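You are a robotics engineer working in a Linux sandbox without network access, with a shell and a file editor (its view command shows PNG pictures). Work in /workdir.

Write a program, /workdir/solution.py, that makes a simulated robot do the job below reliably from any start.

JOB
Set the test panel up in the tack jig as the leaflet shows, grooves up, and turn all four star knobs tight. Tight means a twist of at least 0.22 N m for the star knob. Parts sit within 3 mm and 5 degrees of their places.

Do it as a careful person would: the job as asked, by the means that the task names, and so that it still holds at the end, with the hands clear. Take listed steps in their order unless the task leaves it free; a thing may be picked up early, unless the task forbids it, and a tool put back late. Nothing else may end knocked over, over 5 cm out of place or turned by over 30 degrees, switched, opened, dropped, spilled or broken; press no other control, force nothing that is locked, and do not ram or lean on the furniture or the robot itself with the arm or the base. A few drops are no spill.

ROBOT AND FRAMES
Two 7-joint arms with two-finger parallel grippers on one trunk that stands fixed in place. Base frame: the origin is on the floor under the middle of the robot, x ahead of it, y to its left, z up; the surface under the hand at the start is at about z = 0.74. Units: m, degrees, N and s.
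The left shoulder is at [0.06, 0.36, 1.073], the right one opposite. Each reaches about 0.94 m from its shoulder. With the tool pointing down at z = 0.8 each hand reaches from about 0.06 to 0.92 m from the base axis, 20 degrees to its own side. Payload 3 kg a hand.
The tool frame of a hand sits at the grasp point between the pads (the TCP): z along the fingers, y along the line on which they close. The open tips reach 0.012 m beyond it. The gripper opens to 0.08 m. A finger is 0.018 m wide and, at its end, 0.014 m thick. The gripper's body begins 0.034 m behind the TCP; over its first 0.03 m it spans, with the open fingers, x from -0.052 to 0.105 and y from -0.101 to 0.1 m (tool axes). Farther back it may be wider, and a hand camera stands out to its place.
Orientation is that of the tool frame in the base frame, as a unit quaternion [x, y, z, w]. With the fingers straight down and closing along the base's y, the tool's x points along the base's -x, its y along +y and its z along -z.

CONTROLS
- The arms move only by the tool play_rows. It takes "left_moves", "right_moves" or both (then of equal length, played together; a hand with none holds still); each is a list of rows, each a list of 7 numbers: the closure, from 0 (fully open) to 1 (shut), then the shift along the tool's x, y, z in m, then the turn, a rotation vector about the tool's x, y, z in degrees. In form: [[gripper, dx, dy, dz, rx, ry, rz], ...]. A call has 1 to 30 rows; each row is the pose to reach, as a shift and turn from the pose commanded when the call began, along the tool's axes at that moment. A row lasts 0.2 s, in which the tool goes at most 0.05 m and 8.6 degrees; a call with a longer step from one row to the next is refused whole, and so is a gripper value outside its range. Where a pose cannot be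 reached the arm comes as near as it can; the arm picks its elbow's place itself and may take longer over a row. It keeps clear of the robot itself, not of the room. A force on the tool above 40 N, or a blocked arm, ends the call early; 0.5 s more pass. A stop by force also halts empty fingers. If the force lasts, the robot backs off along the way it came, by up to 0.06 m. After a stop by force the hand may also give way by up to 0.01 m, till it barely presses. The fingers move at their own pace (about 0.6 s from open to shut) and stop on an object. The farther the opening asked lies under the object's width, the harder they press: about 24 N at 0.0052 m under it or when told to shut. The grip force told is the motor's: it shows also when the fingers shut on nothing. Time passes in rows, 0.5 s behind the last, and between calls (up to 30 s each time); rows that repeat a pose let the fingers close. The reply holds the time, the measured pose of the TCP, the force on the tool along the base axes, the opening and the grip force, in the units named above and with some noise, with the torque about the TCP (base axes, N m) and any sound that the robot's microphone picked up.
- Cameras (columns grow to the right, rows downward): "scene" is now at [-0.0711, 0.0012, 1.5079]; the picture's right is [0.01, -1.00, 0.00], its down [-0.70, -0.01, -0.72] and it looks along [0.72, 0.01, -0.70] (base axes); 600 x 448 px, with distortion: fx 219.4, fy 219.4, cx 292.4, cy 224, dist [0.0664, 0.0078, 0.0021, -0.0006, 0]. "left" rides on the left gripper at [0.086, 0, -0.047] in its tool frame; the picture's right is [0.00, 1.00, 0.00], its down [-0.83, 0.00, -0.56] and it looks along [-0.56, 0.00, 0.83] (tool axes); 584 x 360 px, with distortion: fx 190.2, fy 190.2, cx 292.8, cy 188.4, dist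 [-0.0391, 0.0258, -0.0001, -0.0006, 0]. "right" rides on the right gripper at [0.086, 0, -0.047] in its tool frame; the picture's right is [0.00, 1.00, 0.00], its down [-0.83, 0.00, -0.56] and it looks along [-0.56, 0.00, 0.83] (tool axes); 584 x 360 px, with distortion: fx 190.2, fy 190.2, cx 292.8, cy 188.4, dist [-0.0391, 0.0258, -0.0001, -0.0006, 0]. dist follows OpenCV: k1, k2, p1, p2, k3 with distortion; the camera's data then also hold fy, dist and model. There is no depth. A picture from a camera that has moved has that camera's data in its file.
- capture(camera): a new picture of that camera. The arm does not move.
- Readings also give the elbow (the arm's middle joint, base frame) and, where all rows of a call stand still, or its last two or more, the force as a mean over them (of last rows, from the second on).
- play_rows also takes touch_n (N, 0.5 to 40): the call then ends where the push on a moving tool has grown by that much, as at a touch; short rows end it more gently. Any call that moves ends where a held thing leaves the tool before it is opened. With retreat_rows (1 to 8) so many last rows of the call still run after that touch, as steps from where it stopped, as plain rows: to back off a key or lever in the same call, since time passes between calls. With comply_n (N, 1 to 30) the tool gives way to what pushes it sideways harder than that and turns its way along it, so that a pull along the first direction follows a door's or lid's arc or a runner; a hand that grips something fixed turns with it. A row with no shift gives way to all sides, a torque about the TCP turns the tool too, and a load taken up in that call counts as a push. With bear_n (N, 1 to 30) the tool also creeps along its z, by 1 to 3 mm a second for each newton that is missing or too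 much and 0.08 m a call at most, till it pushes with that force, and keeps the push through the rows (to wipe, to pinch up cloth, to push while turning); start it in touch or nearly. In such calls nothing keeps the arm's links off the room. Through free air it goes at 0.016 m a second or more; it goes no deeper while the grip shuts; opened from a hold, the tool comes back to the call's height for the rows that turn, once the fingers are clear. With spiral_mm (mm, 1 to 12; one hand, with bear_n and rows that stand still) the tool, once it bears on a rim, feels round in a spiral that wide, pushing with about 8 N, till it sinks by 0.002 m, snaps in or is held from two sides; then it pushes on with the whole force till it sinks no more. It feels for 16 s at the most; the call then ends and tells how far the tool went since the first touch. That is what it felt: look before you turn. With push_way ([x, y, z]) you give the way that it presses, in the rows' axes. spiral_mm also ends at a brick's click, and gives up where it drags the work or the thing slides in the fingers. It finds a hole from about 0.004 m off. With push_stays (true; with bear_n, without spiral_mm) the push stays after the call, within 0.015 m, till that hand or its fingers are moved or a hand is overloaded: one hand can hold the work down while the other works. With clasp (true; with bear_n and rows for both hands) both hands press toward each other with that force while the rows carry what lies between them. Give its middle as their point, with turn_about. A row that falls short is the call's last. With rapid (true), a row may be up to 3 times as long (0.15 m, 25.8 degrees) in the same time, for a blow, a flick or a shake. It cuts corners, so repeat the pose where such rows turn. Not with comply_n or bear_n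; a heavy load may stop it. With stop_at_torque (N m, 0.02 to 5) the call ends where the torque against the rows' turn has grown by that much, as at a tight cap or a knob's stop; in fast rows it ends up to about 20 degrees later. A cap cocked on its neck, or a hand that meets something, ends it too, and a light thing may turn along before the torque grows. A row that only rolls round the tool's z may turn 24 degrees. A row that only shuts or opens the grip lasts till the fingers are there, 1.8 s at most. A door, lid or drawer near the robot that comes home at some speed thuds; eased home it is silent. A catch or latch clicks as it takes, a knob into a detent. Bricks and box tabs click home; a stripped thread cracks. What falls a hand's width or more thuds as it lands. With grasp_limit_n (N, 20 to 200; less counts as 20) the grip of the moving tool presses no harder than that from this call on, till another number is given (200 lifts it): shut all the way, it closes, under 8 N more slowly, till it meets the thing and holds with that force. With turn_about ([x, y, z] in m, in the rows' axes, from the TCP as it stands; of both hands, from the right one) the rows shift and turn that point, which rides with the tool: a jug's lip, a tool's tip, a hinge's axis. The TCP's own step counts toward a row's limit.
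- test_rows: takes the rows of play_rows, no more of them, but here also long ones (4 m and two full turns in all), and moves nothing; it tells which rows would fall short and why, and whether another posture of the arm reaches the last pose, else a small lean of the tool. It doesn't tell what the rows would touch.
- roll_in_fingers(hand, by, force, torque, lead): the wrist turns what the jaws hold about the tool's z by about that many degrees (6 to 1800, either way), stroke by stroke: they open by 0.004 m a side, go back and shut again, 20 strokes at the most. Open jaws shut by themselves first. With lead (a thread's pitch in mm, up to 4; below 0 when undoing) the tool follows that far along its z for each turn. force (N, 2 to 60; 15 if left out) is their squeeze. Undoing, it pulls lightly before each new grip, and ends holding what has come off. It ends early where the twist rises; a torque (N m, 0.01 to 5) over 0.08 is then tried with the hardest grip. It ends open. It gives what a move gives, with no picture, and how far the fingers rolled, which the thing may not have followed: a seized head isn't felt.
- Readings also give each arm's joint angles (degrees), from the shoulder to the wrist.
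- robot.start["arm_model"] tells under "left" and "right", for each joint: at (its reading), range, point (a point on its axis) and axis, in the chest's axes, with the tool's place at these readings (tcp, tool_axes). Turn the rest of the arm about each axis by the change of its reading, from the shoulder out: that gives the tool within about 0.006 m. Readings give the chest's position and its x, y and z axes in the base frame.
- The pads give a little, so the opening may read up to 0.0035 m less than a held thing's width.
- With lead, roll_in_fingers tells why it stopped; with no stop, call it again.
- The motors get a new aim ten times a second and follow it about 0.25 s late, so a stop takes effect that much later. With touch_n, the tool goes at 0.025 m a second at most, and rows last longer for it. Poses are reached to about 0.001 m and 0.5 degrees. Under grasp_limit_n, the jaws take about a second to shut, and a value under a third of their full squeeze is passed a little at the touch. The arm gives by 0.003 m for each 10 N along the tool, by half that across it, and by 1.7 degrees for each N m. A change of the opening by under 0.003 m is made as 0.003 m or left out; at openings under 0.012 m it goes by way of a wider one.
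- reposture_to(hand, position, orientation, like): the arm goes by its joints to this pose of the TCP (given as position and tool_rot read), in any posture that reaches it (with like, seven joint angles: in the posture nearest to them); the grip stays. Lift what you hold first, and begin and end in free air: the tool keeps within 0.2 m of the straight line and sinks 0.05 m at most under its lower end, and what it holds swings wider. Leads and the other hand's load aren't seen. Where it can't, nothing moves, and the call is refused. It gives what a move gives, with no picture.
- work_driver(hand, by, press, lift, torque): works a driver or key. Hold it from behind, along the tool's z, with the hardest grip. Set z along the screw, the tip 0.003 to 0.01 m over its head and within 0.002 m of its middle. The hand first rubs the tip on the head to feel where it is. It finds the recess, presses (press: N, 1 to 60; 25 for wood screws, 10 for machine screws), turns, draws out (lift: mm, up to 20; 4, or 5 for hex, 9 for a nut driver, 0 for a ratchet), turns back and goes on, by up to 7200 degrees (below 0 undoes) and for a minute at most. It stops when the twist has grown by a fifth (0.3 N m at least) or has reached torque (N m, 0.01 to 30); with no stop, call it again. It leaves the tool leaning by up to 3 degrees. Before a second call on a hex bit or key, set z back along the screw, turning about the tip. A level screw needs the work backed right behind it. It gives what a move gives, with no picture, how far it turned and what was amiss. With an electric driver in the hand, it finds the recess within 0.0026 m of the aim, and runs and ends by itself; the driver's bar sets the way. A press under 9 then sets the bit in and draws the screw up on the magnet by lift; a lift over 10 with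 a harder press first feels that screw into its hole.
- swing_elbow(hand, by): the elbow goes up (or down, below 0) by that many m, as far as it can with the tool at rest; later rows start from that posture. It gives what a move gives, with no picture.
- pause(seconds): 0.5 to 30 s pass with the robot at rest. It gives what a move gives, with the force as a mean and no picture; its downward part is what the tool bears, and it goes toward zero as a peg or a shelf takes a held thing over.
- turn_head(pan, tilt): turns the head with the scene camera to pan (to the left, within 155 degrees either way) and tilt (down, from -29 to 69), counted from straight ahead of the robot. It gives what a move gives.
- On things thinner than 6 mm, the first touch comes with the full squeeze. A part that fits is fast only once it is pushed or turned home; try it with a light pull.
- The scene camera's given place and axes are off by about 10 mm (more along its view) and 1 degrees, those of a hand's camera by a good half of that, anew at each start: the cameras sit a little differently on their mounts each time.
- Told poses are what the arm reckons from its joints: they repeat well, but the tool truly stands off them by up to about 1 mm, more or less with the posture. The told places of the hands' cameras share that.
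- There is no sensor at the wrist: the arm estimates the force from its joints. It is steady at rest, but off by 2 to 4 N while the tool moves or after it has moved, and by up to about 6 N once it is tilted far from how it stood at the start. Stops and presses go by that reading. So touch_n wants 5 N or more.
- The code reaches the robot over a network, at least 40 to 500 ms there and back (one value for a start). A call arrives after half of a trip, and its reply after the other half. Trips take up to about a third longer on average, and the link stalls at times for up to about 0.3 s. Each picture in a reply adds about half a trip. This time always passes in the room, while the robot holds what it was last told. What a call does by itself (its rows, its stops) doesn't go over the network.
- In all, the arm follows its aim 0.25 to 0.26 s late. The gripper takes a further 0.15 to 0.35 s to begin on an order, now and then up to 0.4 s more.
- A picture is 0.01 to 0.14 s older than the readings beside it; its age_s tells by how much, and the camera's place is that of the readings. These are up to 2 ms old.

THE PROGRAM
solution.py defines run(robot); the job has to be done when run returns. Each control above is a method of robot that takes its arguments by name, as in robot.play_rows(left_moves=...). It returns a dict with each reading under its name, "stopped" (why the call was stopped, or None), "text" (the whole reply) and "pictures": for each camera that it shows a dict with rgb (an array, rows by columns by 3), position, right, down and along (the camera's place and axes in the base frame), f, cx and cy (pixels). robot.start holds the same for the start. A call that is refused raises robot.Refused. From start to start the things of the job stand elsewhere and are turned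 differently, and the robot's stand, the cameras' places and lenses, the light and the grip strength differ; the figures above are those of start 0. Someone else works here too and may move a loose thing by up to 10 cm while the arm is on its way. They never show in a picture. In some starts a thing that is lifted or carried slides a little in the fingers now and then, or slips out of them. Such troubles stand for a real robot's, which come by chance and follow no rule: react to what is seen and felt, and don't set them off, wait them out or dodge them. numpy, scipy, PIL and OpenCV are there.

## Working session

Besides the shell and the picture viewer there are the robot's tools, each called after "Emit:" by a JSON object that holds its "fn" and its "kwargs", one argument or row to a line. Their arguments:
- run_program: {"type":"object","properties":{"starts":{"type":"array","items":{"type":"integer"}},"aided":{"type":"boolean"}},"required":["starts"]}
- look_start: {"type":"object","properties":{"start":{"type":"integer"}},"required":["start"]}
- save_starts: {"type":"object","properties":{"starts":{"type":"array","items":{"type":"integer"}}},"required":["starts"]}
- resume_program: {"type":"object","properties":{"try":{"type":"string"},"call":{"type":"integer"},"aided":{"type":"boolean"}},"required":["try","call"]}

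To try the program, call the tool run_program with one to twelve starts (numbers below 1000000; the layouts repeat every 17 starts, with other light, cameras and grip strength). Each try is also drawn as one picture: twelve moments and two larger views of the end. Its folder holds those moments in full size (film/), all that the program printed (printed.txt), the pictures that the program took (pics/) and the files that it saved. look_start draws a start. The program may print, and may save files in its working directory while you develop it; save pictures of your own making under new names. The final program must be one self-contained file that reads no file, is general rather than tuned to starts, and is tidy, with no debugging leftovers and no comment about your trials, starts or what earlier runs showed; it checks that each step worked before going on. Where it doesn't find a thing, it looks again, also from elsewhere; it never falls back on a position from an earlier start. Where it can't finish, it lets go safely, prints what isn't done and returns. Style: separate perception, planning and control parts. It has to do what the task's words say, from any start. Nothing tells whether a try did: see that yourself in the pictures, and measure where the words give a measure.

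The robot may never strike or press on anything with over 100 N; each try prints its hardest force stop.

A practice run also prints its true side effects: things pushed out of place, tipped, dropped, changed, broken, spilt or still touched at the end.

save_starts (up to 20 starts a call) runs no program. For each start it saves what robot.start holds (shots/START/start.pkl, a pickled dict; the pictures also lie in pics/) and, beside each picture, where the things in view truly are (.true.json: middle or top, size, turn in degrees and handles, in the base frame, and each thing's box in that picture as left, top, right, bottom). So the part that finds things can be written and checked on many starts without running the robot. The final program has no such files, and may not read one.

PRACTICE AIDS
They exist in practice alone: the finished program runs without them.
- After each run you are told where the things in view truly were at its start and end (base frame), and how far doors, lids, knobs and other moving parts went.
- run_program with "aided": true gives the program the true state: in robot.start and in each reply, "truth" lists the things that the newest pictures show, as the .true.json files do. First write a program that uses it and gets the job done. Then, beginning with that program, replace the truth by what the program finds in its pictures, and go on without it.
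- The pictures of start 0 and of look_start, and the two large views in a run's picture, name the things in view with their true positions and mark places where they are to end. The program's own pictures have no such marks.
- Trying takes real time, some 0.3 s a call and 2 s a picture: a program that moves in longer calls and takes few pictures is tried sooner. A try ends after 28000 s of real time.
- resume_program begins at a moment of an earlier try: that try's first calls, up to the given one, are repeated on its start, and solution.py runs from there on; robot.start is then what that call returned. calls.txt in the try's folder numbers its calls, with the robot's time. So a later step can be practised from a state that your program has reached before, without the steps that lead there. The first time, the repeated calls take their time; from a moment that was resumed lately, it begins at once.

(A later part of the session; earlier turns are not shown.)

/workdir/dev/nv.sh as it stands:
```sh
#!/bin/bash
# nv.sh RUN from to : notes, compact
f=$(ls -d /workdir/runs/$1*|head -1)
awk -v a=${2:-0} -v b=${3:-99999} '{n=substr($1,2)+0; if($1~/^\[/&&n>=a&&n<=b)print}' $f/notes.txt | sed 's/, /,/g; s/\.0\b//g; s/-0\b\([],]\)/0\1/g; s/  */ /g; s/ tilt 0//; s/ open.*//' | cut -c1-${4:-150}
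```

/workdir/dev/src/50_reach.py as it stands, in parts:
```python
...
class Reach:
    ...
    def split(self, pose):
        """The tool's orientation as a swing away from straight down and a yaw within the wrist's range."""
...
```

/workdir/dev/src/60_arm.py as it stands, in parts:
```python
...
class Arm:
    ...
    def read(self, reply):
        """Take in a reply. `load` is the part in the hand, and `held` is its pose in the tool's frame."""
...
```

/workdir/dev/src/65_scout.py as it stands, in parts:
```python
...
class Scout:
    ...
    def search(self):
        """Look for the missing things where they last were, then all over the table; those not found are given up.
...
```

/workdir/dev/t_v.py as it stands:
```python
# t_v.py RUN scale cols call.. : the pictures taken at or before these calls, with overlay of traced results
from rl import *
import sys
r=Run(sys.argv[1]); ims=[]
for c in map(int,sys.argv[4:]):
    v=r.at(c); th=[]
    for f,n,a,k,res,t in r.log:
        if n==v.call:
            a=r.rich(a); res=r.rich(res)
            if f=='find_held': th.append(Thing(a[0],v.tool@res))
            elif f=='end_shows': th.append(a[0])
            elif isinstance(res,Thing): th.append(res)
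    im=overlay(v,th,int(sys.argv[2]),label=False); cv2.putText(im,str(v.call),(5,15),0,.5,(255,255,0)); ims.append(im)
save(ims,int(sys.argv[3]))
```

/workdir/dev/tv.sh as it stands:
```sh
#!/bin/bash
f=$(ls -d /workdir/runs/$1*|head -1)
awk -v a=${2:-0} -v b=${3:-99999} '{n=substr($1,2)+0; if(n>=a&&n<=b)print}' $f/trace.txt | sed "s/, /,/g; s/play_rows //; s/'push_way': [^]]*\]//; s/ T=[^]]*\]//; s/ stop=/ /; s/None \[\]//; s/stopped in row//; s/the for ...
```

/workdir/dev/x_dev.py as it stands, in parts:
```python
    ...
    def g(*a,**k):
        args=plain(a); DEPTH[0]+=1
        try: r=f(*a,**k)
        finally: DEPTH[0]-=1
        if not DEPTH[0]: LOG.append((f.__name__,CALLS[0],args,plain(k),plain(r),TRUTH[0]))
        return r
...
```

Emit:
{"fn": "run_program", "kwargs": {
  "starts": [62,63,64,65,66,67,68,69,70,71],
  "aided": true
}}

```text
start 62: the program ran to its end; ended at 1802 s after 626 calls; force stops 0; side effects: none; picture: runs/037_start62/film.png
truly, at the start (base frame, m): stop pin middle [0.775, -0.152, 0.77], turned -104.0 degrees; stop pin middle [0.763, -0.202, 0.77], turned -104.0 degrees; stop pin middle [0.75, -0.253, 0.77], turned -104.0 degrees; stop pin middle [0.738, -0.303, 0.77], turned -104.0 degrees; backing bar middle [0.56, 0.29, 0.747], turned -92.0 degrees; sill plank middle [0.902, 0.379, 0.759], turned -109.0 degrees; clamp bar middle [0.839, -0.238, 0.746], turned -92.0 degrees; backing bar middle [0.608, 0.382, 0.747], turned -96.0 degrees; sill plank middle [0.69, 0.371, 0.759], turned 89.0 degrees; clamp bar middle [0.91, -0.214, 0.746], turned -93.0 degrees; middle plank middle [0.779, 0.324, 0.751], turned -82.0 degrees; run-off tab middle [0.573, -0.167, 0.758], turned -73.0 degrees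; run-off tab middle [0.587, -0.221, 0.758], turned -81.0 degrees; run-off tab middle [0.588, -0.31, 0.758], turned -75.0 degrees; run-off tab middle [0.637, -0.414, 0.758], turned -104.0 degrees; star knob middle [0.637, -0.16, 0.753], turned -16.0 degrees
truly, at the end (base frame, m): stop pin middle [0.67, 0.0, 0.768], turned 20.0 degrees; stop pin middle [0.671, 0.1, 0.768], turned 15.0 degrees; stop pin middle [0.84, 0.0, 0.768], turned 11.0 degrees; sill plank middle [0.803, 0.051, 0.794], turned -90.0 degrees; clamp bar middle [0.816, 0.05, 0.819], turned 90.0 degrees; sill plank middle [0.707, 0.051, 0.794], turned 90.0 degrees; clamp bar middle [0.694, 0.05, 0.819], turned 90.0 degrees; middle plank middle [0.756, 0.051, 0.786], turned -90.0 degrees; run-off tab middle [0.776, 0.146, 0.781], turned -90.0 degrees; run-off tab middle [0.733, 0.146, 0.778], turned -90.0 degrees; run-off tab middle [0.777, -0.046, 0.778], turned 90.0 degrees; run-off tab middle [0.733, -0.046, 0.778], turned -90.0 degrees; star knob middle [0.691, 0.322, 0.753], turned 0.0 degrees; star knob middle [0.816, 0.15, 0.839], turned 59.0 degrees; star knob middle [0.658, -0.302, 0.753], turned 2.0 degrees; star knob middle [0.778, -0.377, 0.753], turned 29.0 degrees
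Setback: the grip missed the run-off tab
Setback: the clamp bar slipped out of the fingers
Setback: the star knob came off its stud
Giving up: the far left run-off tab couldn't be fitted
Not done: the far left run-off tab isn't fitted; the near left star knob isn't fitted; the far right star knob isn't fitted; the near right star knob isn't fitted; the far left star knob isn't tight; the near left star knob isn't tight; the far right star knob isn't tight; the near right star knob isn't tight

start 63: the program ran to its end; ended at 1858 s after 607 calls; force stops 0; side effects: none; picture: runs/037_start63/film.png
truly, at the start (base frame, m): stop pin middle [0.78, -0.159, 0.77], turned -91.0 degrees; stop pin middle [0.778, -0.211, 0.77], turned -91.0 degrees; stop pin middle [0.777, -0.263, 0.77], turned -91.0 degrees; stop pin middle [0.776, -0.315, 0.77], turned -91.0 degrees; backing bar middle [0.574, 0.252, 0.747], turned -94.0 degrees; sill plank middle [0.897, 0.347, 0.759], turned -91.0 degrees; clamp bar middle [0.843, -0.241, 0.746], turned -90.0 degrees; backing bar middle [0.64, 0.348, 0.747], turned -91.0 degrees; sill plank middle [0.714, 0.289, 0.759], turned 95.0 degrees; clamp bar middle [0.91, -0.205, 0.746], turned -83.0 degrees; middle plank middle [0.81, 0.316, 0.751], turned -82.0 degrees; run-off tab middle [0.578, -0.062, 0.758], turned -72.0 degrees; run-off tab middle [0.583, -0.165, 0.758], turned -112.0 degrees; run-off tab middle [0.598, -0.248, 0.758], turned -88.0 degrees; run-off tab middle [0.623, -0.355, 0.758], turned -79.0 degrees; star knob middle [0.681, -0.135, 0.753], turned 21.0 degrees
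truly, at the end (base frame, m): stop pin middle [0.839, 0.1, 0.768], turned -128.0 degrees; stop pin middle [0.67, 0.1, 0.768], turned 30.0 degrees; stop pin middle [0.67, 0.0, 0.768], turned 32.0 degrees; stop pin middle [0.839, 0.0, 0.768], turned 18.0 degrees; sill plank middle [0.802, 0.051, 0.794], turned -90.0 degrees; clamp bar middle [0.816, 0.051, 0.819], turned -90.0 degrees; sill plank middle [0.707, 0.049, 0.794], turned 90.0 degrees; clamp bar middle [0.693, 0.05, 0.819], turned -90.0 degrees; middle plank middle [0.754, 0.049, 0.786], turned -90.0 degrees; run-off tab middle [0.777, 0.146, 0.778], turned -90.0 degrees; run-off tab middle [0.733, 0.146, 0.778], turned -90.0 degrees; run-off tab middle [0.733, -0.046, 0.778], turned -90.0 degrees; run-off tab middle [0.777, -0.046, 0.778], turned 90.0 degrees; star knob middle [0.816, 0.15, 0.838], turned -3.0 degrees; star knob middle [0.693, 0.15, 0.838], turned -76.0 degrees; star knob middle [0.816, -0.05, 0.838], turned -60.0 degrees
The panel is set up and all four knobs are tight.

start 64: the program ran to its end; ended at 1934 s after 639 calls; force stops 0; side effects: none; picture: runs/037_start64/film.png
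truly, at the start (base frame, m): stop pin middle [0.762, -0.15, 0.77], turned -84.0 degrees; stop pin middle [0.768, -0.202, 0.77], turned -84.0 degrees; stop pin middle [0.774, -0.254, 0.77], turned -84.0 degrees; stop pin middle [0.779, -0.305, 0.77], turned -84.0 degrees; backing bar middle [0.576, 0.34, 0.747], turned -80.0 degrees; sill plank middle [0.91, 0.35, 0.759], turned -76.0 degrees; clamp bar middle [0.839, -0.258, 0.746], turned -90.0 degrees; backing bar middle [0.632, 0.362, 0.747], turned -83.0 degrees; sill plank middle [0.714, 0.371, 0.759], turned 92.0 degrees; clamp bar middle [0.91, -0.289, 0.746], turned -98.0 degrees; middle plank middle [0.802, 0.318, 0.751], turned -87.0 degrees; run-off tab middle [0.594, -0.106, 0.758], turned -115.0 degrees; run-off tab middle [0.589, -0.21, 0.758], turned -66.0 degrees; run-off tab middle [0.563, -0.307, 0.758], turned -81.0 degrees; run-off tab middle [0.62, -0.413, 0.758], turned -63.0 degrees; star knob middle [0.607, -0.037, 0.753], turned 2.0 degrees
truly, at the end (base frame, m): stop pin middle [0.84, 0.1, 0.768], turned -101.0 degrees; stop pin middle [0.839, 0.0, 0.768], turned 11.0 degrees; stop pin middle [0.671, 0.1, 0.768], turned 34.0 degrees; stop pin middle [0.671, 0.0, 0.768], turned 53.0 degrees; sill plank middle [0.802, 0.05, 0.794], turned -90.0 degrees; clamp bar middle [0.816, 0.05, 0.819], turned 90.0 degrees; sill plank middle [0.708, 0.051, 0.794], turned 90.0 degrees; clamp bar middle [0.693, 0.05, 0.819], turned -90.0 degrees; middle plank middle [0.755, 0.05, 0.786], turned -90.0 degrees; run-off tab middle [0.777, 0.146, 0.778], turned 89.0 degrees; run-off tab middle [0.733, 0.146, 0.778], turned 90.0 degrees; run-off tab middle [0.733, -0.046, 0.778], turned -90.0 degrees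; run-off tab middle [0.777, -0.046, 0.778], turned 90.0 degrees; star knob middle [0.816, 0.15, 0.838], turned -134.0 degrees; star knob middle [0.694, 0.15, 0.838], turned -76.0 degrees; star knob middle [0.694, -0.05, 0.838], turned 0.0 degrees
Setback: the grip missed the run-off tab
The panel is set up and all four knobs are tight.

start 65: the program ran to its end; ended at 1941 s after 640 calls; force stops 0; side effects: none; picture: runs/037_start65/film.png
truly, at the start (base frame, m): stop pin middle [0.777, -0.182, 0.77], turned -94.0 degrees; stop pin middle [0.774, -0.233, 0.77], turned -94.0 degrees; stop pin middle [0.771, -0.285, 0.77], turned -94.0 degrees; stop pin middle [0.767, -0.337, 0.77], turned -94.0 degrees; backing bar middle [0.562, 0.25, 0.747], turned -91.0 degrees; sill plank middle [0.877, 0.336, 0.759], turned -103.0 degrees; clamp bar middle [0.838, -0.254, 0.746], turned -87.0 degrees; backing bar middle [0.638, 0.323, 0.747], turned -98.0 degrees; sill plank middle [0.702, 0.322, 0.759], turned 90.0 degrees; clamp bar middle [0.928, -0.217, 0.746], turned -81.0 degrees; middle plank middle [0.779, 0.346, 0.751], turned -92.0 degrees; run-off tab middle [0.614, -0.168, 0.758], turned -98.0 degrees; run-off tab middle [0.594, -0.241, 0.758], turned -93.0 degrees; run-off tab middle [0.615, -0.301, 0.758], turned -92.0 degrees; run-off tab middle [0.575, -0.373, 0.758], turned -89.0 degrees; star knob middle [0.592, -0.036, 0.753], turned -6.0 degrees
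truly, at the end (base frame, m): stop pin middle [0.839, 0.1, 0.768], turned -112.0 degrees; stop pin middle [0.671, 0.0, 0.768], turned 37.0 degrees; stop pin middle [0.67, 0.1, 0.768], turned 48.0 degrees; stop pin middle [0.84, 0.0, 0.768], turned 34.0 degrees; sill plank middle [0.803, 0.049, 0.794], turned -90.0 degrees; clamp bar middle [0.816, 0.049, 0.819], turned 90.0 degrees; sill plank middle [0.708, 0.049, 0.794], turned 90.0 degrees; clamp bar middle [0.693, 0.05, 0.819], turned -90.0 degrees; middle plank middle [0.755, 0.05, 0.786], turned -90.0 degrees; run-off tab middle [0.777, 0.145, 0.778], turned -90.0 degrees; run-off tab middle [0.733, 0.146, 0.778], turned 90.0 degrees; run-off tab middle [0.733, -0.046, 0.778], turned -90.0 degrees; run-off tab middle [0.777, -0.046, 0.778], turned 90.0 degrees; star knob middle [0.816, 0.15, 0.838], turned -137.0 degrees; star knob middle [0.816, -0.05, 0.838], turned -60.0 degrees; star knob middle [0.694, -0.05, 0.838], turned 0.0 degrees
Setback: the run-off tab slipped out of the fingers
Setback: the stop pin slipped out of the fingers
The panel is set up and all four knobs are tight.

start 66: the program ran to its end; ended at 1984 s after 641 calls; force stops 0; side effects: none; picture: runs/037_start66/film.png
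truly, at the start (base frame, m): stop pin middle [0.761, -0.138, 0.77], turned -97.0 degrees; stop pin middle [0.755, -0.19, 0.77], turned -97.0 degrees; stop pin middle [0.749, -0.241, 0.77], turned -97.0 degrees; stop pin middle [0.743, -0.293, 0.77], turned -97.0 degrees; backing bar middle [0.576, 0.225, 0.747], turned -88.0 degrees; sill plank middle [0.914, 0.375, 0.759], turned -111.0 degrees; clamp bar middle [0.833, -0.249, 0.746], turned -90.0 degrees; backing bar middle [0.636, 0.304, 0.747], turned -96.0 degrees; sill plank middle [0.697, 0.334, 0.759], turned 90.0 degrees; clamp bar middle [0.9, -0.287, 0.746], turned -79.0 degrees; middle plank middle [0.792, 0.352, 0.751], turned -77.0 degrees; run-off tab middle [0.606, -0.06, 0.758], turned -77.0 degrees; run-off tab middle [0.577, -0.184, 0.758], turned -89.0 degrees; run-off tab middle [0.607, -0.265, 0.758], turned -94.0 degrees; run-off tab middle [0.588, -0.334, 0.758], turned -113.0 degrees; star knob middle [0.584, -0.128, 0.753], turned -17.0 degrees
truly, at the end (base frame, m): stop pin middle [0.839, 0.1, 0.768], turned -84.0 degrees; stop pin middle [0.67, 0.0, 0.768], turned 18.0 degrees; stop pin middle [0.839, 0.0, 0.768], turned 19.0 degrees; stop pin middle [0.67, 0.1, 0.768], turned 33.0 degrees; sill plank middle [0.802, 0.05, 0.794], turned -90.0 degrees; clamp bar middle [0.817, 0.05, 0.819], turned -90.0 degrees; sill plank middle [0.708, 0.05, 0.794], turned 90.0 degrees; clamp bar middle [0.694, 0.05, 0.819], turned -90.0 degrees; middle plank middle [0.755, 0.05, 0.786], turned -90.0 degrees; run-off tab middle [0.777, 0.146, 0.778], turned 90.0 degrees; run-off tab middle [0.733, 0.146, 0.778], turned 90.0 degrees; run-off tab middle [0.777, -0.046, 0.778], turned 90.0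 degrees; run-off tab middle [0.733, -0.046, 0.778], turned -91.0 degrees; star knob middle [0.816, 0.15, 0.838], turned -75.0 degrees; star knob middle [0.694, 0.15, 0.838], turned -77.0 degrees; star knob middle [0.694, -0.05, 0.838], turned -150.0 degrees
Setback: the stop pin slipped out of the fingers
Setback: the clamp bar slipped out of the fingers
The panel is set up and all four knobs are tight.

start 67: the program ran to its end; ended at 2032 s after 623 calls; force stops 0; side effects: none; picture: runs/037_start67/film.png
truly, at the start (base frame, m): stop pin middle [0.746, -0.162, 0.77], turned -83.0 degrees; stop pin middle [0.752, -0.213, 0.77], turned -83.0 degrees; stop pin middle [0.759, -0.265, 0.77], turned -83.0 degrees; stop pin middle [0.765, -0.316, 0.77], turned -83.0 degrees; backing bar middle [0.586, 0.291, 0.747], turned -90.0 degrees; sill plank middle [0.907, 0.369, 0.759], turned -74.0 degrees; clamp bar middle [0.837, -0.276, 0.746], turned -87.0 degrees; backing bar middle [0.627, 0.303, 0.747], turned -92.0 degrees; sill plank middle [0.698, 0.293, 0.759], turned 84.0 degrees; clamp bar middle [0.906, -0.226, 0.746], turned -84.0 degrees; middle plank middle [0.797, 0.347, 0.751], turned -98.0 degrees; run-off tab middle [0.566, -0.101, 0.758], turned -91.0 degrees; run-off tab middle [0.605, -0.158, 0.758], turned -127.0 degrees; run-off tab middle [0.567, -0.242, 0.758], turned -95.0 degrees; run-off tab middle [0.614, -0.355, 0.758], turned -112.0 degrees; star knob middle [0.668, -0.166, 0.753], turned -5.0 degrees
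truly, at the end (base frame, m): stop pin middle [0.839, 0.1, 0.768], turned -47.0 degrees; stop pin middle [0.839, 0.0, 0.768], turned 32.0 degrees; stop pin middle [0.671, 0.0, 0.768], turned 43.0 degrees; stop pin middle [0.671, 0.1, 0.768], turned 45.0 degrees; sill plank middle [0.803, 0.049, 0.794], turned -90.0 degrees; clamp bar middle [0.817, 0.05, 0.819], turned 90.0 degrees; sill plank middle [0.708, 0.049, 0.794], turned 90.0 degrees; clamp bar middle [0.693, 0.049, 0.819], turned -90.0 degrees; middle plank middle [0.756, 0.049, 0.786], turned -90.0 degrees; run-off tab middle [0.777, 0.145, 0.778], turned 90.0 degrees; run-off tab middle [0.733, -0.046, 0.778], turned 90.0 degrees; run-off tab middle [0.733, 0.145, 0.778], turned 90.0 degrees; run-off tab middle [0.777, -0.046, 0.778], turned 90.0 degrees; star knob middle [0.816, 0.15, 0.838], turned -62.0 degrees; star knob middle [0.694, 0.15, 0.838], turned -77.0 degrees; star knob middle [0.694, -0.05, 0.838], turned 0.0 degrees
The panel is set up and all four knobs are tight.

start 68: the program ran to its end; ended at 2014 s after 661 calls; force stops 0; side effects: none; picture: runs/037_start68/film.png
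truly, at the start (base frame, m): stop pin middle [0.743, -0.17, 0.77], turned -82.0 degrees; stop pin middle [0.75, -0.221, 0.77], turned -82.0 degrees; stop pin middle [0.758, -0.273, 0.77], turned -82.0 degrees; stop pin middle [0.765, -0.324, 0.77], turned -82.0 degrees; backing bar middle [0.571, 0.332, 0.747], turned -81.0 degrees; sill plank middle [0.893, 0.319, 0.759], turned -104.0 degrees; clamp bar middle [0.82, -0.27, 0.746], turned -93.0 degrees; backing bar middle [0.618, 0.307, 0.747], turned -91.0 degrees; sill plank middle [0.677, 0.298, 0.759], turned 96.0 degrees; clamp bar middle [0.927, -0.268, 0.746], turned -84.0 degrees; middle plank middle [0.797, 0.366, 0.751], turned -94.0 degrees; run-off tab middle [0.591, -0.084, 0.758], turned -72.0 degrees; run-off tab middle [0.563, -0.179, 0.758], turned -92.0 degrees; run-off tab middle [0.587, -0.27, 0.758], turned -86.0 degrees; run-off tab middle [0.621, -0.331, 0.758], turned -94.0 degrees; star knob middle [0.642, -0.153, 0.753], turned -8.0 degrees
truly, at the end (base frame, m): stop pin middle [0.839, 0.1, 0.768], turned -47.0 degrees; stop pin middle [0.671, 0.1, 0.768], turned 41.0 degrees; stop pin middle [0.671, 0.0, 0.768], turned 46.0 degrees; stop pin middle [0.839, 0.0, 0.768], turned 39.0 degrees; sill plank middle [0.803, 0.049, 0.794], turned -90.0 degrees; clamp bar middle [0.816, 0.049, 0.819], turned 90.0 degrees; sill plank middle [0.708, 0.051, 0.794], turned 90.0 degrees; clamp bar middle [0.694, 0.049, 0.819], turned -90.0 degrees; middle plank middle [0.756, 0.05, 0.786], turned -90.0 degrees; run-off tab middle [0.777, 0.146, 0.778], turned -90.0 degrees; run-off tab middle [0.733, 0.146, 0.778], turned -90.0 degrees; run-off tab middle [0.777, -0.046, 0.778], turned 90.0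 degrees; run-off tab middle [0.733, -0.046, 0.778], turned -90.0 degrees; star knob middle [0.816, 0.15, 0.838], turned -82.0 degrees; star knob middle [0.816, -0.05, 0.838], turned -60.0 degrees; star knob middle [0.693, -0.05, 0.838], turned 0.0 degrees
The panel is set up and all four knobs are tight.

start 69: the program ran to its end; ended at 1934 s after 613 calls; force stops 0; side effects: none; picture: runs/037_start69/film.png
truly, at the start (base frame, m): stop pin middle [0.735, -0.222, 0.77], turned -81.0 degrees; stop pin middle [0.744, -0.273, 0.77], turned -81.0 degrees; stop pin middle [0.752, -0.324, 0.77], turned -81.0 degrees; stop pin middle [0.76, -0.376, 0.77], turned -81.0 degrees; backing bar middle [0.585, 0.33, 0.747], turned -96.0 degrees; sill plank middle [0.907, 0.375, 0.759], turned -103.0 degrees; clamp bar middle [0.832, -0.289, 0.746], turned -92.0 degrees; backing bar middle [0.633, 0.34, 0.747], turned -90.0 degrees; sill plank middle [0.691, 0.313, 0.759], turned 95.0 degrees; clamp bar middle [0.901, -0.299, 0.746], turned -80.0 degrees; middle plank middle [0.768, 0.3, 0.751], turned -88.0 degrees; run-off tab middle [0.605, -0.125, 0.758], turned -100.0 degrees; run-off tab middle [0.573, -0.201, 0.758], turned -106.0 degrees; run-off tab middle [0.623, -0.238, 0.758], turned -77.0 degrees; run-off tab middle [0.595, -0.362, 0.758], turned -97.0 degrees; star knob middle [0.572, -0.071, 0.753], turned 9.0 degrees
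truly, at the end (base frame, m): stop pin middle [0.84, 0.1, 0.768], turned -104.0 degrees; stop pin middle [0.67, 0.0, 0.768], turned 39.0 degrees; stop pin middle [0.839, 0.0, 0.768], turned 39.0 degrees; stop pin middle [0.67, 0.1, 0.768], turned 56.0 degrees; sill plank middle [0.801, 0.051, 0.794], turned -90.0 degrees; clamp bar middle [0.816, 0.05, 0.819], turned 90.0 degrees; sill plank middle [0.707, 0.049, 0.794], turned 90.0 degrees; clamp bar middle [0.693, 0.05, 0.819], turned -90.0 degrees; middle plank middle [0.754, 0.049, 0.786], turned -90.0 degrees; run-off tab middle [0.777, 0.146, 0.778], turned 90.0 degrees; run-off tab middle [0.733, 0.145, 0.778], turned 90.0 degrees; run-off tab middle [0.777, -0.046, 0.778], turned 90.0 degrees; run-off tab middle [0.733, -0.046, 0.778], turned -90.0 degrees; star knob middle [0.816, 0.15, 0.838], turned -13.0 degrees; star knob middle [0.694, 0.15, 0.838], turned -73.0 degrees; star knob middle [0.816, -0.05, 0.838], turned -60.0 degrees
The panel is set up and all four knobs are tight.

start 70: the program ran to its end; ended at 2021 s after 673 calls; force stops 0; side effects: none; picture: runs/037_start70/film.png
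truly, at the start (base frame, m): stop pin middle [0.765, -0.187, 0.77], turned -85.0 degrees; stop pin middle [0.77, -0.239, 0.77], turned -85.0 degrees; stop pin middle [0.774, -0.291, 0.77], turned -85.0 degrees; stop pin middle [0.778, -0.343, 0.77], turned -85.0 degrees; backing bar middle [0.583, 0.382, 0.747], turned -85.0 degrees; sill plank middle [0.931, 0.276, 0.759], turned -90.0 degrees; clamp bar middle [0.833, -0.241, 0.746], turned -91.0 degrees; backing bar middle [0.636, 0.269, 0.747], turned -100.0 degrees; sill plank middle [0.712, 0.32, 0.759], turned 92.0 degrees; clamp bar middle [0.881, -0.284, 0.746], turned -92.0 degrees; middle plank middle [0.82, 0.334, 0.751], turned -114.0 degrees; run-off tab middle [0.594, -0.13, 0.758], turned -102.0 degrees; run-off tab middle [0.575, -0.226, 0.758], turned -82.0 degrees; run-off tab middle [0.605, -0.298, 0.758], turned -101.0 degrees; run-off tab middle [0.735, -0.427, 0.758], turned -99.0 degrees; star knob middle [0.593, -0.054, 0.753], turned -26.0 degrees
truly, at the end (base frame, m): stop pin middle [0.84, 0.1, 0.768], turned -107.0 degrees; stop pin middle [0.839, 0.0, 0.768], turned 25.0 degrees; stop pin middle [0.671, 0.1, 0.768], turned 40.0 degrees; stop pin middle [0.67, 0.0, 0.768], turned 41.0 degrees; sill plank middle [0.802, 0.049, 0.794], turned -90.0 degrees; clamp bar middle [0.817, 0.051, 0.819], turned 90.0 degrees; sill plank middle [0.707, 0.051, 0.794], turned 90.0 degrees; clamp bar middle [0.693, 0.05, 0.819], turned 90.0 degrees; middle plank middle [0.755, 0.05, 0.786], turned -90.0 degrees; run-off tab middle [0.777, 0.146, 0.778], turned 90.0 degrees; run-off tab middle [0.733, 0.146, 0.778], turned 90.0 degrees; run-off tab middle [0.733, -0.046, 0.778], turned -90.0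 degrees; run-off tab middle [0.777, -0.046, 0.778], turned 90.0 degrees; star knob middle [0.816, 0.15, 0.838], turned -136.0 degrees; star knob middle [0.694, 0.15, 0.838], turned -76.0 degrees; star knob middle [0.816, -0.05, 0.838], turned -60.0 degrees
Setback: the grip missed the run-off tab
The panel is set up and all four knobs are tight.

start 71: the program ran to its end; ended at 2186 s after 713 calls; force stops 0; side effects: none; picture: runs/037_start71/film.png
truly, at the start (base frame, m): stop pin middle [0.766, -0.166, 0.77], turned -98.0 degrees; stop pin middle [0.758, -0.217, 0.77], turned -98.0 degrees; stop pin middle [0.75, -0.268, 0.77], turned -98.0 degrees; stop pin middle [0.743, -0.32, 0.77], turned -98.0 degrees; backing bar middle [0.578, 0.382, 0.747], turned -91.0 degrees; sill plank middle [0.908, 0.366, 0.759], turned -71.0 degrees; clamp bar middle [0.837, -0.245, 0.746], turned -85.0 degrees; backing bar middle [0.626, 0.324, 0.747], turned -90.0 degrees; sill plank middle [0.684, 0.289, 0.759], turned 92.0 degrees; clamp bar middle [0.906, -0.254, 0.746], turned -81.0 degrees; middle plank middle [0.787, 0.326, 0.751], turned -94.0 degrees; run-off tab middle [0.606, -0.169, 0.758], turned -94.0 degrees; run-off tab middle [0.617, -0.237, 0.758], turned -105.0 degrees; run-off tab middle [0.605, -0.308, 0.758], turned -66.0 degrees; run-off tab middle [0.713, -0.413, 0.758], turned -66.0 degrees; star knob middle [0.661, -0.158, 0.753], turned 6.0 degrees
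truly, at the end (base frame, m): stop pin middle [0.839, 0.1, 0.768], turned -125.0 degrees; stop pin middle [0.671, 0.0, 0.768], turned 19.0 degrees; stop pin middle [0.839, 0.0, 0.768], turned 12.0 degrees; stop pin middle [0.67, 0.1, 0.768], turned 28.0 degrees; sill plank middle [0.802, 0.05, 0.794], turned -90.0 degrees; clamp bar middle [0.817, 0.051, 0.819], turned 90.0 degrees; sill plank middle [0.707, 0.049, 0.794], turned 90.0 degrees; clamp bar middle [0.693, 0.05, 0.819], turned -90.0 degrees; middle plank middle [0.755, 0.049, 0.786], turned -90.0 degrees; run-off tab middle [0.777, 0.145, 0.778], turned -90.0 degrees; run-off tab middle [0.733, 0.146, 0.778], turned 90.0 degrees; run-off tab middle [0.733, -0.046, 0.779], turned -90.0 degrees; run-off tab middle [0.777, -0.046, 0.778], turned 90.0 degrees; star knob middle [0.816, 0.15, 0.838], turned -70.0 degrees; star knob middle [0.816, -0.05, 0.838], turned -60.0 degrees; star knob middle [0.694, -0.05, 0.838], turned 0.0 degrees
Setback: the near backing bar doesn't sit right
Setback: the run-off tab slipped out of the fingers
Setback: the finger tips didn't meet the top of the sill plank
The panel is set up and all four knobs are tight.
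```

```bash
cd /workdir/dev; ./nv.sh 037_start62 0 9999 150 | grep -n "far left run-off\|SETBACK\|NO MOVE" | cut -c1-170 | head -40; ./nv.sh 037_start62 480 560 150 | head -60
```

```text
15:[81] FIT the far left run-off tab left 0.7 [0.6,0,35.4] lean 10 t=179
32:[109] sits the far left run-off tab 1 0.49 [2.2,0.3,0] [0,0,-1.1] true [-1,0,2.5] yaw 0 tilt 14
33:[117] sits the far left run-off tab 4 0.47 [2.6,0.6,0] [0,0,0] true [-1,0,2.5] yaw 0 tilt 14
36:[126] SETBACK the grip missed the run-off tab
143:[369] SETBACK the clamp bar slipped out of the fingers
187:[464] SETBACK the star knob came off its stud
195:[512] sits the far left run-off tab 4 0.39 [2,0.5,0] [0,0,0.2] true [-1,0,2.5] yaw 0 tilt 14
232:[568] NO MOVE the far left run-off tab t=1568
244:[584] NO MOVE the far left run-off tab t=1637
256:[600] NO MOVE the far left run-off tab t=1703
[480] closer star knob [533.8,41.4,761.2] at [500.9,13.6,752.7] 13 -0 true [167.1,431.4,0.3] yaw -2.3 tilt 180
[488] search star knob [625,51.3,759.3] at [816.5,29.1,843.7] 115 0.13 true [-148.5,415.9,-90.7] yaw -21.2 tilt 180
[496] closer star knob [816.5,29.1,843.7] at [846.3,-27.1,778.9] 89 -0.14 true [-178.3,472.1,-25.9] yaw -12.4 tilt 180
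[504] search star knob [626.2,281.3,759.3] at [669.1,446.8,752.3] 180 0.28 true [-1.1,-1.8,0.7] yaw 2 tilt 180
[512] closer star knob [669.1,446.8,752.3] at [669.1,446.8,752.3] 180 0.33 true [-1.1,-1.8,0.7] yaw 2 tilt 180
[512] sits the near left stop pin 4 0.49 [-0.4,2,0] [0,0,0.4] true [0.5,0,-1.5] yaw -3
[512] sits the far left run-off tab 4 0.39 [2,0.5,0] [0,0,0.2] true [-1,0,2.5] yaw 0 tilt 14
[512] sits the far right run-off tab 4 0.64 [0.6,-0.7,0] [0,0,-0.4] true [0,0,-0.5] yaw 0
[512] sits the near right run-off tab 4 0.82 [0.6,-0.2,0] [0,0,-0.3] true [0,0,-0.5] yaw 0
[512] sits the middle plank 4 0.71 [1.3,0.6,0] [0,0,0.1] true [1,1,0] yaw 0
[512] sits the near left stop pin 4 0.5 [0.2,-0.3,0] [0,0,5.3] true [0.5,0,-1.5] yaw -3
[512] sits the near right stop pin 4 0.44 [-0.9,0.3,0] [0,0,3.4] true [-0.5,0,-1.5] yaw 2
[512] sits the near clamp bar 4 0.87 [0.5,-0.8,0] [0,0,0.2] true [0.5,0,0] yaw 0
[512] search run-off tab [625,51.3,759.3] at [527.7,192.2,765.7] 125 0 true [205.3,-46.2,12.3] yaw -44.9
[520] search run-off tab [777.5,146.6,777.8] at [776.5,147,781.1] 167 0.14 true [-0.5,-1,-0.1] yaw -9.9 tilt 14
[528] closer run-off tab [776.5,147,781.1] at [776.5,147,781.1] 167 0.13 true [-0.5,-1,-0.1] yaw -9.9 tilt 14
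[528] sits the near left run-off tab 4 0.73 [-0.8,0.4,0] [0,0,0] true [0,0,-0.5] yaw 0
[528] sits the far right run-off tab 4 0.71 [-0.5,0,0] [0,0,-0.9] true [0,0,-0.5] yaw 0
[528] sits the near right run-off tab 4 0.79 [-0.2,0.1,0] [0,0,0.2] true [0,0,-0.5] yaw 0
[528] sits the middle plank 4 0.77 [0.8,1.3,0] [0,0,0.1] true [1,1,0] yaw 0
[528] sits the near left stop pin 4 0.43 [0.5,0.5,0] [0,0,1.4] true [0.5,0,-1.5] yaw -3
[528] sits the far right stop pin 4 0.62 [0,1.2,0] [0,0,0] true [0.5,0,-1.5] yaw -7
[528] sits the far clamp bar 4 0.82 [-0.3,-0.2,0] [0,0,0.2] true [-0.5,0,0] yaw 0
[528] sits the near clamp bar 4 0.8 [-0.2,-0.7,0] [0,0,0.2] true [0.5,0,0] yaw 0
[528] sits the far left star knob 4 0.58 [-0.4,-0.3,0] [0,0,-1.3] true [-148.5,295,-85] yaw 2 tilt 180
[528] sits the near left run-off tab 4 0.68 [-0.7,0.2,0] [0,0,-0.1] true [0,0,-0.5] yaw 0
[528] sits the middle plank 4 0.63 [0.8,0.8,0] [0,0,0] true [1,1,0] yaw 0
[528] sits the near left stop pin 4 0.45 [-0.4,0.1,0] [0,0,-2.9] true [0.5,0,-1.5] yaw -3
[528] sits the near right stop pin 4 0.57 [-0.1,1.2,0] [0,0,-1] true [-0.5,0,-1.5] yaw 2
[528] sits the near clamp bar 4 0.81 [0,-1.2,0] [0,0,0.2] true [0.5,0,0] yaw 0
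[528] sits the far left star knob 4 0.53 [-0.3,-0.4,0] [0,0,-1.2] true [-148.5,295,-85] yaw 2 tilt 180
[528] MOVE star knob left 3.8 [669.1,446.8,752.3] tilt 180>90 lean -35>55 w 18 to [699.6,335.1,757.2] t=1417
[538] slide 10.5
[538] held [-8.6,0,6] [0,0,0] true [0.2,0.4,9] yaw 29 tilt 90
[539] set down -8.8
[549] search star knob [693,323.9,757.2] at [693,323.9,757.2] 90 0.29 true [1,0.1,-0.2] yaw 29.3 tilt 90
[549] sits the near left run-off tab 4 0.68 [-1.4,0.4,0] [0,0,0.1] true [0,0,-0.5] yaw 0
[549] MOVE star knob left 3.1 [693,323.9,757.2] tilt 90>15 lean 40>-35 w 40 to [691.4,321,741.6] t=1496
[557] slide 0
[557] held [0,0,0] [0,0,0] true [0.8,0.2,-1.1] yaw -29.6 tilt 15
[558] set down 1.5
```

```bash
cd /workdir/dev; ./nv.sh 037_start62 81 127 150; ./nv.sh 037_start62 425 470 150; ./tv.sh 037_start62 86 110 130; ./tv.sh 037_start62 446 466 200; python t_v.py 037_start62 1 2 89 109 111 113 115 117
```

```text
[81] sits the near backing bar 4 0.65 [0.2,0.5,0] [0,0,0.1] true [0,0,-0.5] yaw 0
[81] FIT the far left run-off tab left 0.7 [0.6,0,35.4] lean 10 t=179
[84] sight 0.9 [0,-1,0] [0,0,0.3] true [0.3,-0.8,0.2] yaw 0.1
[90] slide -0.5
[90] held [0,0,0] [0,0,0] true [-4.2,-1.5,-9.9] yaw 1 tilt 6
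[92] lower [0.7,-0.1,12.4] [-0.9 -0.8 2.6]
[93] firm [-0.1,-0.3,12.4] [-0.7 -0.4 3.1]
[94] spiral [0.2,-0.8,12.4] [2.6 2.2 8.7] 
[96] slide -2
[96] held [0,0,0] [0,0,0] true [-5.6,-1.8,-9.1] yaw -0.2 tilt 10
[98] lower [0.7,-1.9,11.9] [-1.3 -1.1 2.9]
[99] firm [1.9,-2.1,11.6] [ 0.1 -0.9 1.6]
[100] spiral [2.7,-2.4,10.8] [-0.7 3. 8.3] 
[102] slide 10
[102] held [-1.8,0,9.8] [0,0,0] true [-5.9,-1.1,2.5] yaw 0.4 tilt 12
[104] lower [0.3,-0.1,1.7] [0.9 3.1 0.8]
[105] firm [0.1,-0.2,1.6] [ 0.8 4.1 10.4]
[106] spiral [1.9,2.6,1.7] [-3.2 0.3 9.9] 
[109] sits the far left run-off tab 1 0.49 [2.2,0.3,0] [0,0,-1.1] true [-1,0,2.5] yaw 0 tilt 14
[117] sits the far left run-off tab 4 0.47 [2.6,0.6,0] [0,0,0] true [-1,0,2.5] yaw 0 tilt 14
[117] FIT the near left run-off tab left 0 [0.6,0,35.4] lean 10 t=291
[120] sight 0.74 [-0.1,-0.9,0] [0,0,-0.3] true [0.8,-1.4,0.2] yaw 0.5
[126] SETBACK the grip missed the run-off tab
[430] slide 0
[430] held [0,0,0] [0,0,0] true [-179.8,-311.9,-102.9] yaw 14.3
[432] lower [-0.7,-1.4,1.5] [-1. -1.2 2.1]
[435] felt 4.6
[437] slide -2
[437] held [0,0,0] [0,0,0] true [-185.2,-316.1,-99.7] yaw 14.1
[439] lower [-0.5,-2.3,-1.1] [ 0.2 -1.4 2.1]
[440] roll 1060 [0.3,-0.3,-3.5]
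[442] roll 1800 [0.3,-0.6,-6.9]
[445] pull 0.1 [0.5 0.4 2.1] 0.0336
[449] sits the far left star knob 1 0.66 [-0.3,0,0] [0,0,-1] true [-179.5,-310,-85] yaw 14
[449] FIT the near left star knob left 0.2 [0,0,25] lean 0 t=1182
[451] sight 0.68 [1,0,0] [0,0,0.6] true [-1.1,0,0.7] yaw 29.4
[457] slide -2
[457] held [0,0,0] [0,0,0] true [0.2,-0.6,1.4] yaw 29.4
[459] lower [-0.4,-2.2,-0.9] [-0.4 -4. -0.7]
[460] roll 170 the grip shut on nothing [-0.2,4.4,0.9]
[464] SETBACK the star knob came off its stud
[86] t=192.5 left n=7 {'touch_n': 12} p=[572.0,-166.4,774.9] F=[-0.3,2.3,2.8] open=0.0364 grip=0.0 j=[30,57,22,80,-39,47,-94] 
[87] t=193.8 left n=2 p=[572.0,-166.3,775.0] F=[0.2,2.2,2.6] open=0.0294 grip=43.5 j=[30,57,22,80,-39,47,-94] 
[88] t=195.4 left n=5 p=[572.0,-166.1,794.8] F=[-1.3,-1.5,-0.8] open=0.0294 grip=43.0 j=[30,55,23,81,-38,48,-94] 
[89] t=201.7 left n=27 p=[776.5,147.4,810.4] F=[0.6,0.0,4.4] open=0.0288 grip=43.1 j=[-4,54,26,83,-36,41,-143] 
[91] t=203.7 left n=5 p=[777.5,146.7,809.5] F=[-0.7,-0.1,12.1] open=0.0288 grip=43.0 j=[-4,55,26,82,-36,41,-143] 
[92] t=205.1 left n=8 {'touch_n': 7} p=[777.5,146.6,808.5] F=[-0.9,-0.8,2.6] open=0.0288 grip=43.4 j=[-4,55,26,82,-36,41,-143]  5 
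[93] t=206.9 left n=8 {'touch_n': 14} p=[776.7,146.4,808.5] F=[-0.7,-0.4,3.1] open=0.0288 grip=43.0 j=[-4,55,26,82,-36,41,-143]  6
[94] t=224.1 left n=3 {'bear_n': 8,,'spiral_mm': 3} p=[777.0,145.9,808.5] F=[2.6,2.2,8.7] open=0.0288 grip=43.3 j=[-3,54,26,83,-36
[95] t=225.2 left n=3 p=[775.9,145.6,808.5] F=[-0.9,-0.6,4.4] open=0.0288 grip=42.8 j=[-4,54,26,83,-36,41,-143] 
[97] t=227.1 left n=5 p=[776.4,145.9,808.4] F=[-1.3,-0.1,15.9] open=0.0288 grip=42.6 j=[-4,55,27,83,-36,41,-144] 
[98] t=228.5 left n=7 {'touch_n': 7} p=[777.4,146.3,808.0] F=[-1.3,-1.1,2.9] open=0.0291 grip=43.3 j=[-4,55,27,82,-36,41,-145]  4 
[99] t=230.5 left n=8 {'touch_n': 14} p=[778.6,146.1,807.7] F=[0.1,-0.9,1.6] open=0.0291 grip=43.1 j=[-4,55,26,82,-36,40,-144]  7 
[100] t=247.6 left n=3 {'bear_n': 8,,'spiral_mm': 3} p=[779.4,145.8,806.9] F=[-0.7,3.0,8.3] open=0.0291 grip=42.8 j=[-3,55,26,82,-
[101] t=248.8 left n=3 p=[779.2,146.0,807.1] F=[1.2,1.6,3.6] open=0.0291 grip=43.2 j=[-4,55,26,82,-36,41,-144] 
[103] t=250.1 left n=2 p=[775.7,145.6,808.7] F=[-0.4,1.7,-0.6] open=0.0291 grip=42.6 j=[-3,54,26,83,-36,41,-143] 
[104] t=251.7 left n=5 {'touch_n': 7} p=[777.1,145.6,807.5] F=[0.9,3.1,0.8] open=0.0291 grip=43.0 j=[-3,55,26,82,-36,41,-143]  5 (
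[105] t=253.1 left n=4 {'touch_n': 14} p=[776.9,145.5,807.4] F=[0.8,4.1,10.4] open=0.0291 grip=42.7 j=[-4,55,26,83,-36,40,-143] 
[106] t=270.0 left n=3 {'bear_n': 8,,'spiral_mm': 3} p=[778.7,148.3,807.5] F=[-3.2,0.3,9.9] open=0.0291 grip=43.2 j=[-6,55,27,83,-
[107] t=271.8 left n=2 p=[778.7,148.7,807.5] F=[-0.4,-0.2,2.1] open=0.0353 grip=0.0 j=[-5,55,27,83,-35,39,-145] 
[108] t=273.8 left n=7 p=[778.0,149.5,862.7] F=[-0.6,0.3,1.2] open=0.0353 grip=0.0 j=[-7,49,30,85,-33,43,-145] 
[110] t=277.1 left n=10 p=[777.5,148.4,890.9] F=[-0.4,-0.7,-1.0] open=0.0801 grip=0.1 j=[-11,45,32,93,-39,32,-156] 
[446] t=1178.0 left n=2 p=[816.4,150.4,855.5] F=[1.0,0.1,2.2] open=0.0336 grip=43.3 j=[12,62,6,53,-6,66,-44] 
[447] t=1179.3 left n=2 p=[816.0,150.5,856.0] F=[-0.3,1.2,0.8] open=0.0386 grip=0.0 j=[12,62,6,53,-6,66,-44] 
[448] t=1181.5 left n=8 p=[816.1,150.7,915.7] F=[-0.3,0.3,0.3] open=0.0386 grip=0.0 j=[12,58,7,52,-6,72,-44] 
[450] t=1185.9 left n=16 p=[636.9,-159.0,850.0] F=[0.0,1.5,2.8] open=0.0498 grip=0.0 j=[35,59,11,60,-11,62,-30] 
[452] t=1187.4 left n=4 p=[637.9,-159.7,805.0] F=[0.6,0.0,2.4] open=0.0498 grip=0.2 j=[36,64,11,58,-11,59,-29] 
[453] t=1189.9 left n=8 {'touch_n': 12} p=[637.2,-160.1,764.4] F=[-0.6,0.0,1.6] open=0.0498 grip=0.1 j=[36,69,10,55,-12,57,-29] 
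[454] t=1191.8 left n=2 p=[637.2,-160.2,764.3] F=[-0.7,-0.1,1.5] open=0.0339 grip=42.9 j=[36,69,10,55,-12,57,-29] 
[455] t=1193.4 left n=5 p=[637.7,-160.1,784.6] F=[0.0,1.9,2.0] open=0.0339 grip=43.2 j=[36,66,11,57,-12,58,-29] 
[456] t=1199.5 left n=26 p=[693.9,151.7,867.8] F=[-2.0,1.7,2.1] open=0.0339 grip=42.7 j=[11,35,8,100,-6,46,-38] 
[458] t=1200.8 left n=2 p=[693.9,151.6,862.4] F=[1.1,1.5,2.0] open=0.0339 grip=43.4 j=[11,36,8,100,-6,45,-38] 
[459] t=1202.4 left n=6 {'touch_n': 7} p=[693.7,149.8,856.8] F=[-0.4,-4.0,-0.7] open=0.0339 grip=43.1 j=[11,36,8,100,-6,44,-38]  6 (left): touch
[460] t=1227.3 roll_in_fingers left n=0 {'hand': 'left','by': 1800.0,'force': 15,'torque': 0.35,'lead': 1.25} p=[693.5,154.2,857.7] F=[0.5,-1.0,3.3] open=0.0 grip=11.8 j=[12,36,7,100,-6,44,-29] the gr
[461] t=1228.2 left n=2 p=[693.5,154.2,857.6] F=[0.4,-1.0,3.3] open=0.0 grip=12.1 j=[12,36,7,100,-6,44,-29] 
[462] t=1229.6 left n=2 p=[693.5,154.2,857.7] F=[0.4,-1.0,3.3] open=0.0498 grip=0.1 j=[12,36,7,100,-6,44,-29] 
[463] t=1231.6 left n=7 p=[693.9,153.8,917.8] F=[1.0,0.4,0.5] open=0.0498 grip=0.1 j=[11,30,8,99,-5,51,-29] 
[464] t=1233.1 left n=5 p=[692.9,154.0,957.9] F=[1.3,0.1,2.5] open=0.0498 grip=0.1 j=[11,27,8,98,-4,55,-29] 
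[465] t=1238.1 left n=20 p=[694.4,149.5,894.2] F=[-0.8,1.6,0.4] open=0.0798 grip=0.0 j=[26,33,-8,99,6,49,66] 
```

View /workdir/v/m.png

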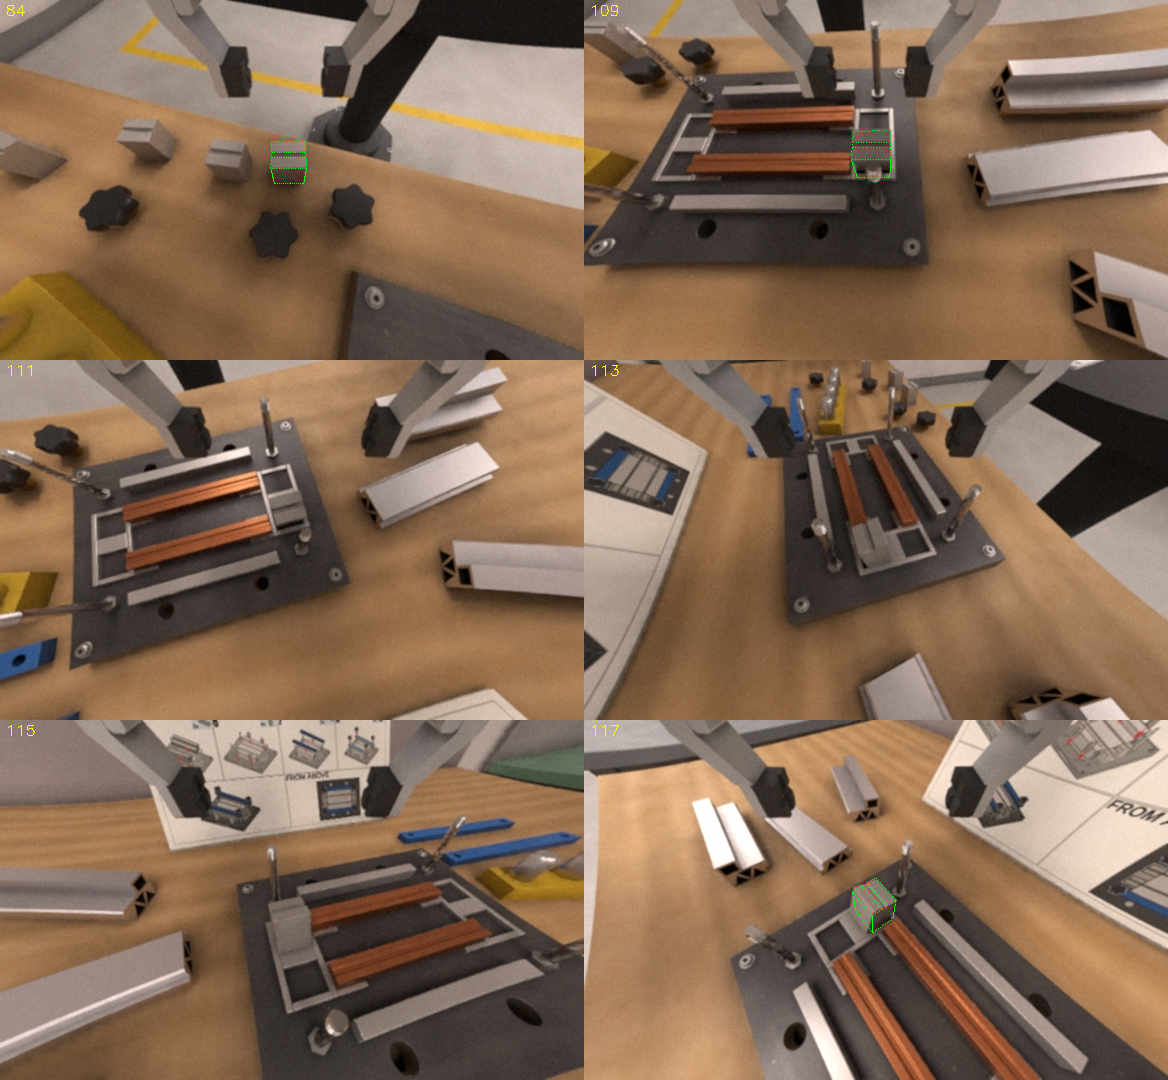

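```bash
cd /workdir/dev; cat > t_st.py <<'EOF'
import glob,re,numpy as np
K=[];T=[];S=[]
for f in sorted(glob.glob('/workdir/runs/0[23]*/notes.txt')):
    run=f.split('/')[-2]; L=open(f).read().split('\n'); cur=None
    if int(run[:3])<22: continue
    for i,l in enumerate(L):
        m=re.search(r'FIT (.*?) (left|right) [\d.]+ \[',l)
        if m: cur=m.group(1); n=0
        m=re.search(r' lower (\[.*?\]) \[(.*?)\]',l)
        if m and cur:
            v=eval(m.group(1)); n+=1
            if 'knob' in cur and i+1<len(L) and ' roll ' in L[i+1]:
                out='OFF' if any('came off' in x for x in L[i+1:i+5]) else 'ok'
                K.append((round(np.hypot(*v[:2]),1),v,out,run,l.split()[0],cur[4:-10],L[i+1][-28:]))
            lim={'tab':8,'bar':8 if 'back' in cur else 25,'pin':19,'ank':25}.get(cur[-3:],99)
            if v[2]>lim: S.append((cur[-12:],v[2],n,run,l.split()[0]))
        m=re.search(r'sits (.*tab) (\d) ([\d.]+) (\[.*?\]) \[.*?\] true (\[.*?\]) yaw \S+ tilt (\d+)',l)
        if m:
            t=eval(m.group(5)); T.append((int(m.group(2))>1,abs(t[2]+.5)<1.1 and np.hypot(*t[:2])<2.1 and int(m.group(6))<3,float(m.group(3)),round(np.linalg.norm(eval(m.group(4))),1),t,m.group(6),run,l.split()[0]))
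K.sort(reverse=True); print(len(K),'knobs; off:',sum(k[2]=='OFF' for k in K)); [print(*k) for k in K[:10]]; [print(*k) for k in K if k[2]=='OFF']
print(*S,sep='\n')
for multi in (0,1):
    G=[t for t in T if t[0]==multi and t[1]]; print('multi',multi,len(G),np.percentile([g[2] for g in G],[0,1,3,10,50]),np.percentile([g[3] for g in G],[50,90,97,99,100]))
    print(*[t[2:] for t in T if t[0]==multi and not t[1] and t[2]>0.3 and np.linalg.norm(t[4])<20],sep='\n')
EOF
python t_st.py | sed 's/np.float64//g' | cut -c1-130
```

```text
108 knobs; off: 3
2.4 [-0.5, -2.3, -1.1] ok 037_start62 [439] far left roll 1060  [0.3, -0.3, -3.5]
2.3 [1.6, -1.6, -1.2] ok 037_start69 [345] far left roll 1060  [-0.5, 1.5, -4.5]
2.2 [0.8, -2.0, -0.1] ok 037_start64 [368] far left roll 1060  [-1.0, 1.8, -2.7]
2.2 [-0.4, -2.2, -0.9] OFF 037_start62 [459] near left  on nothing [-0.2, 4.4, 0.9]
1.8 [1.2, -1.4, -0.4] ok 032_start53 [984] near right roll 1080  [-1.1, 1.6, -1.3]
1.8 [0.6, -1.7, -0.9] ok 037_start66 [364] far left roll 1060  [-0.8, 1.7, -5.2]
1.8 [-0.2, -1.8, -0.1] ok 022_start40 [348] near left  roll 600  [-0.4, 0.1, -0.9]
1.7 [1.5, 0.7, -2.2] ok 024_start46 [717] far right   roll 980  [0.7, 1.1, -4.2]
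1.7 [1.0, -1.4, -1.1] ok 030_start48 [343] far left roll 1060  [-1.1, 2.0, -2.8]
1.7 [0.8, -1.5, -0.8] ok 030_start47 [333] far left  roll 1060  [0.0, 0.7, -2.7]
2.2 [-0.4, -2.2, -0.9] OFF 037_start62 [459] near left  on nothing [-0.2, 4.4, 0.9]
0.7 [0.7, -0.1, 0.3] OFF 030_start52 [445] near right  on nothing [0.0, 1.0, -3.6]
0.2 [-0.0, -0.2, 0.8] OFF 032_start53 [796] far right  on nothing [-0.4, 0.6, 4.1]
(' run-off tab', 12.4, 1, '035_start59', '[104]')
(' run-off tab', 12.4, 1, '037_start62', '[92]')
(' run-off tab', 11.9, 2, '037_start62', '[98]')
multi 0 155 [0.48   0.5154 0.57   0.61   0.73  ] [0.7   1.1   1.538 1.7   1.8  ]
(0.41, (5.6), [-7.0, -0.0, -1.5], '104', '030_start50', '[80]')
(0.41, (2.6), [14.0, 2.0, 4.5], '0', '032_start53', '[187]')
(0.49, (2.2), [-1.0, -0.0, 2.5], '14', '037_start62', '[109]')
multi 1 825 [0.03   0.4624 0.5    0.61   0.74  ] [0.7   1.46  2.    2.476 3.   ]
(0.47, (2.7), [-1.0, -0.0, 2.5], '14', '037_start62', '[117]')
(0.39, (2.1), [-1.0, -0.0, 2.5], '14', '037_start62', '[512]')
```

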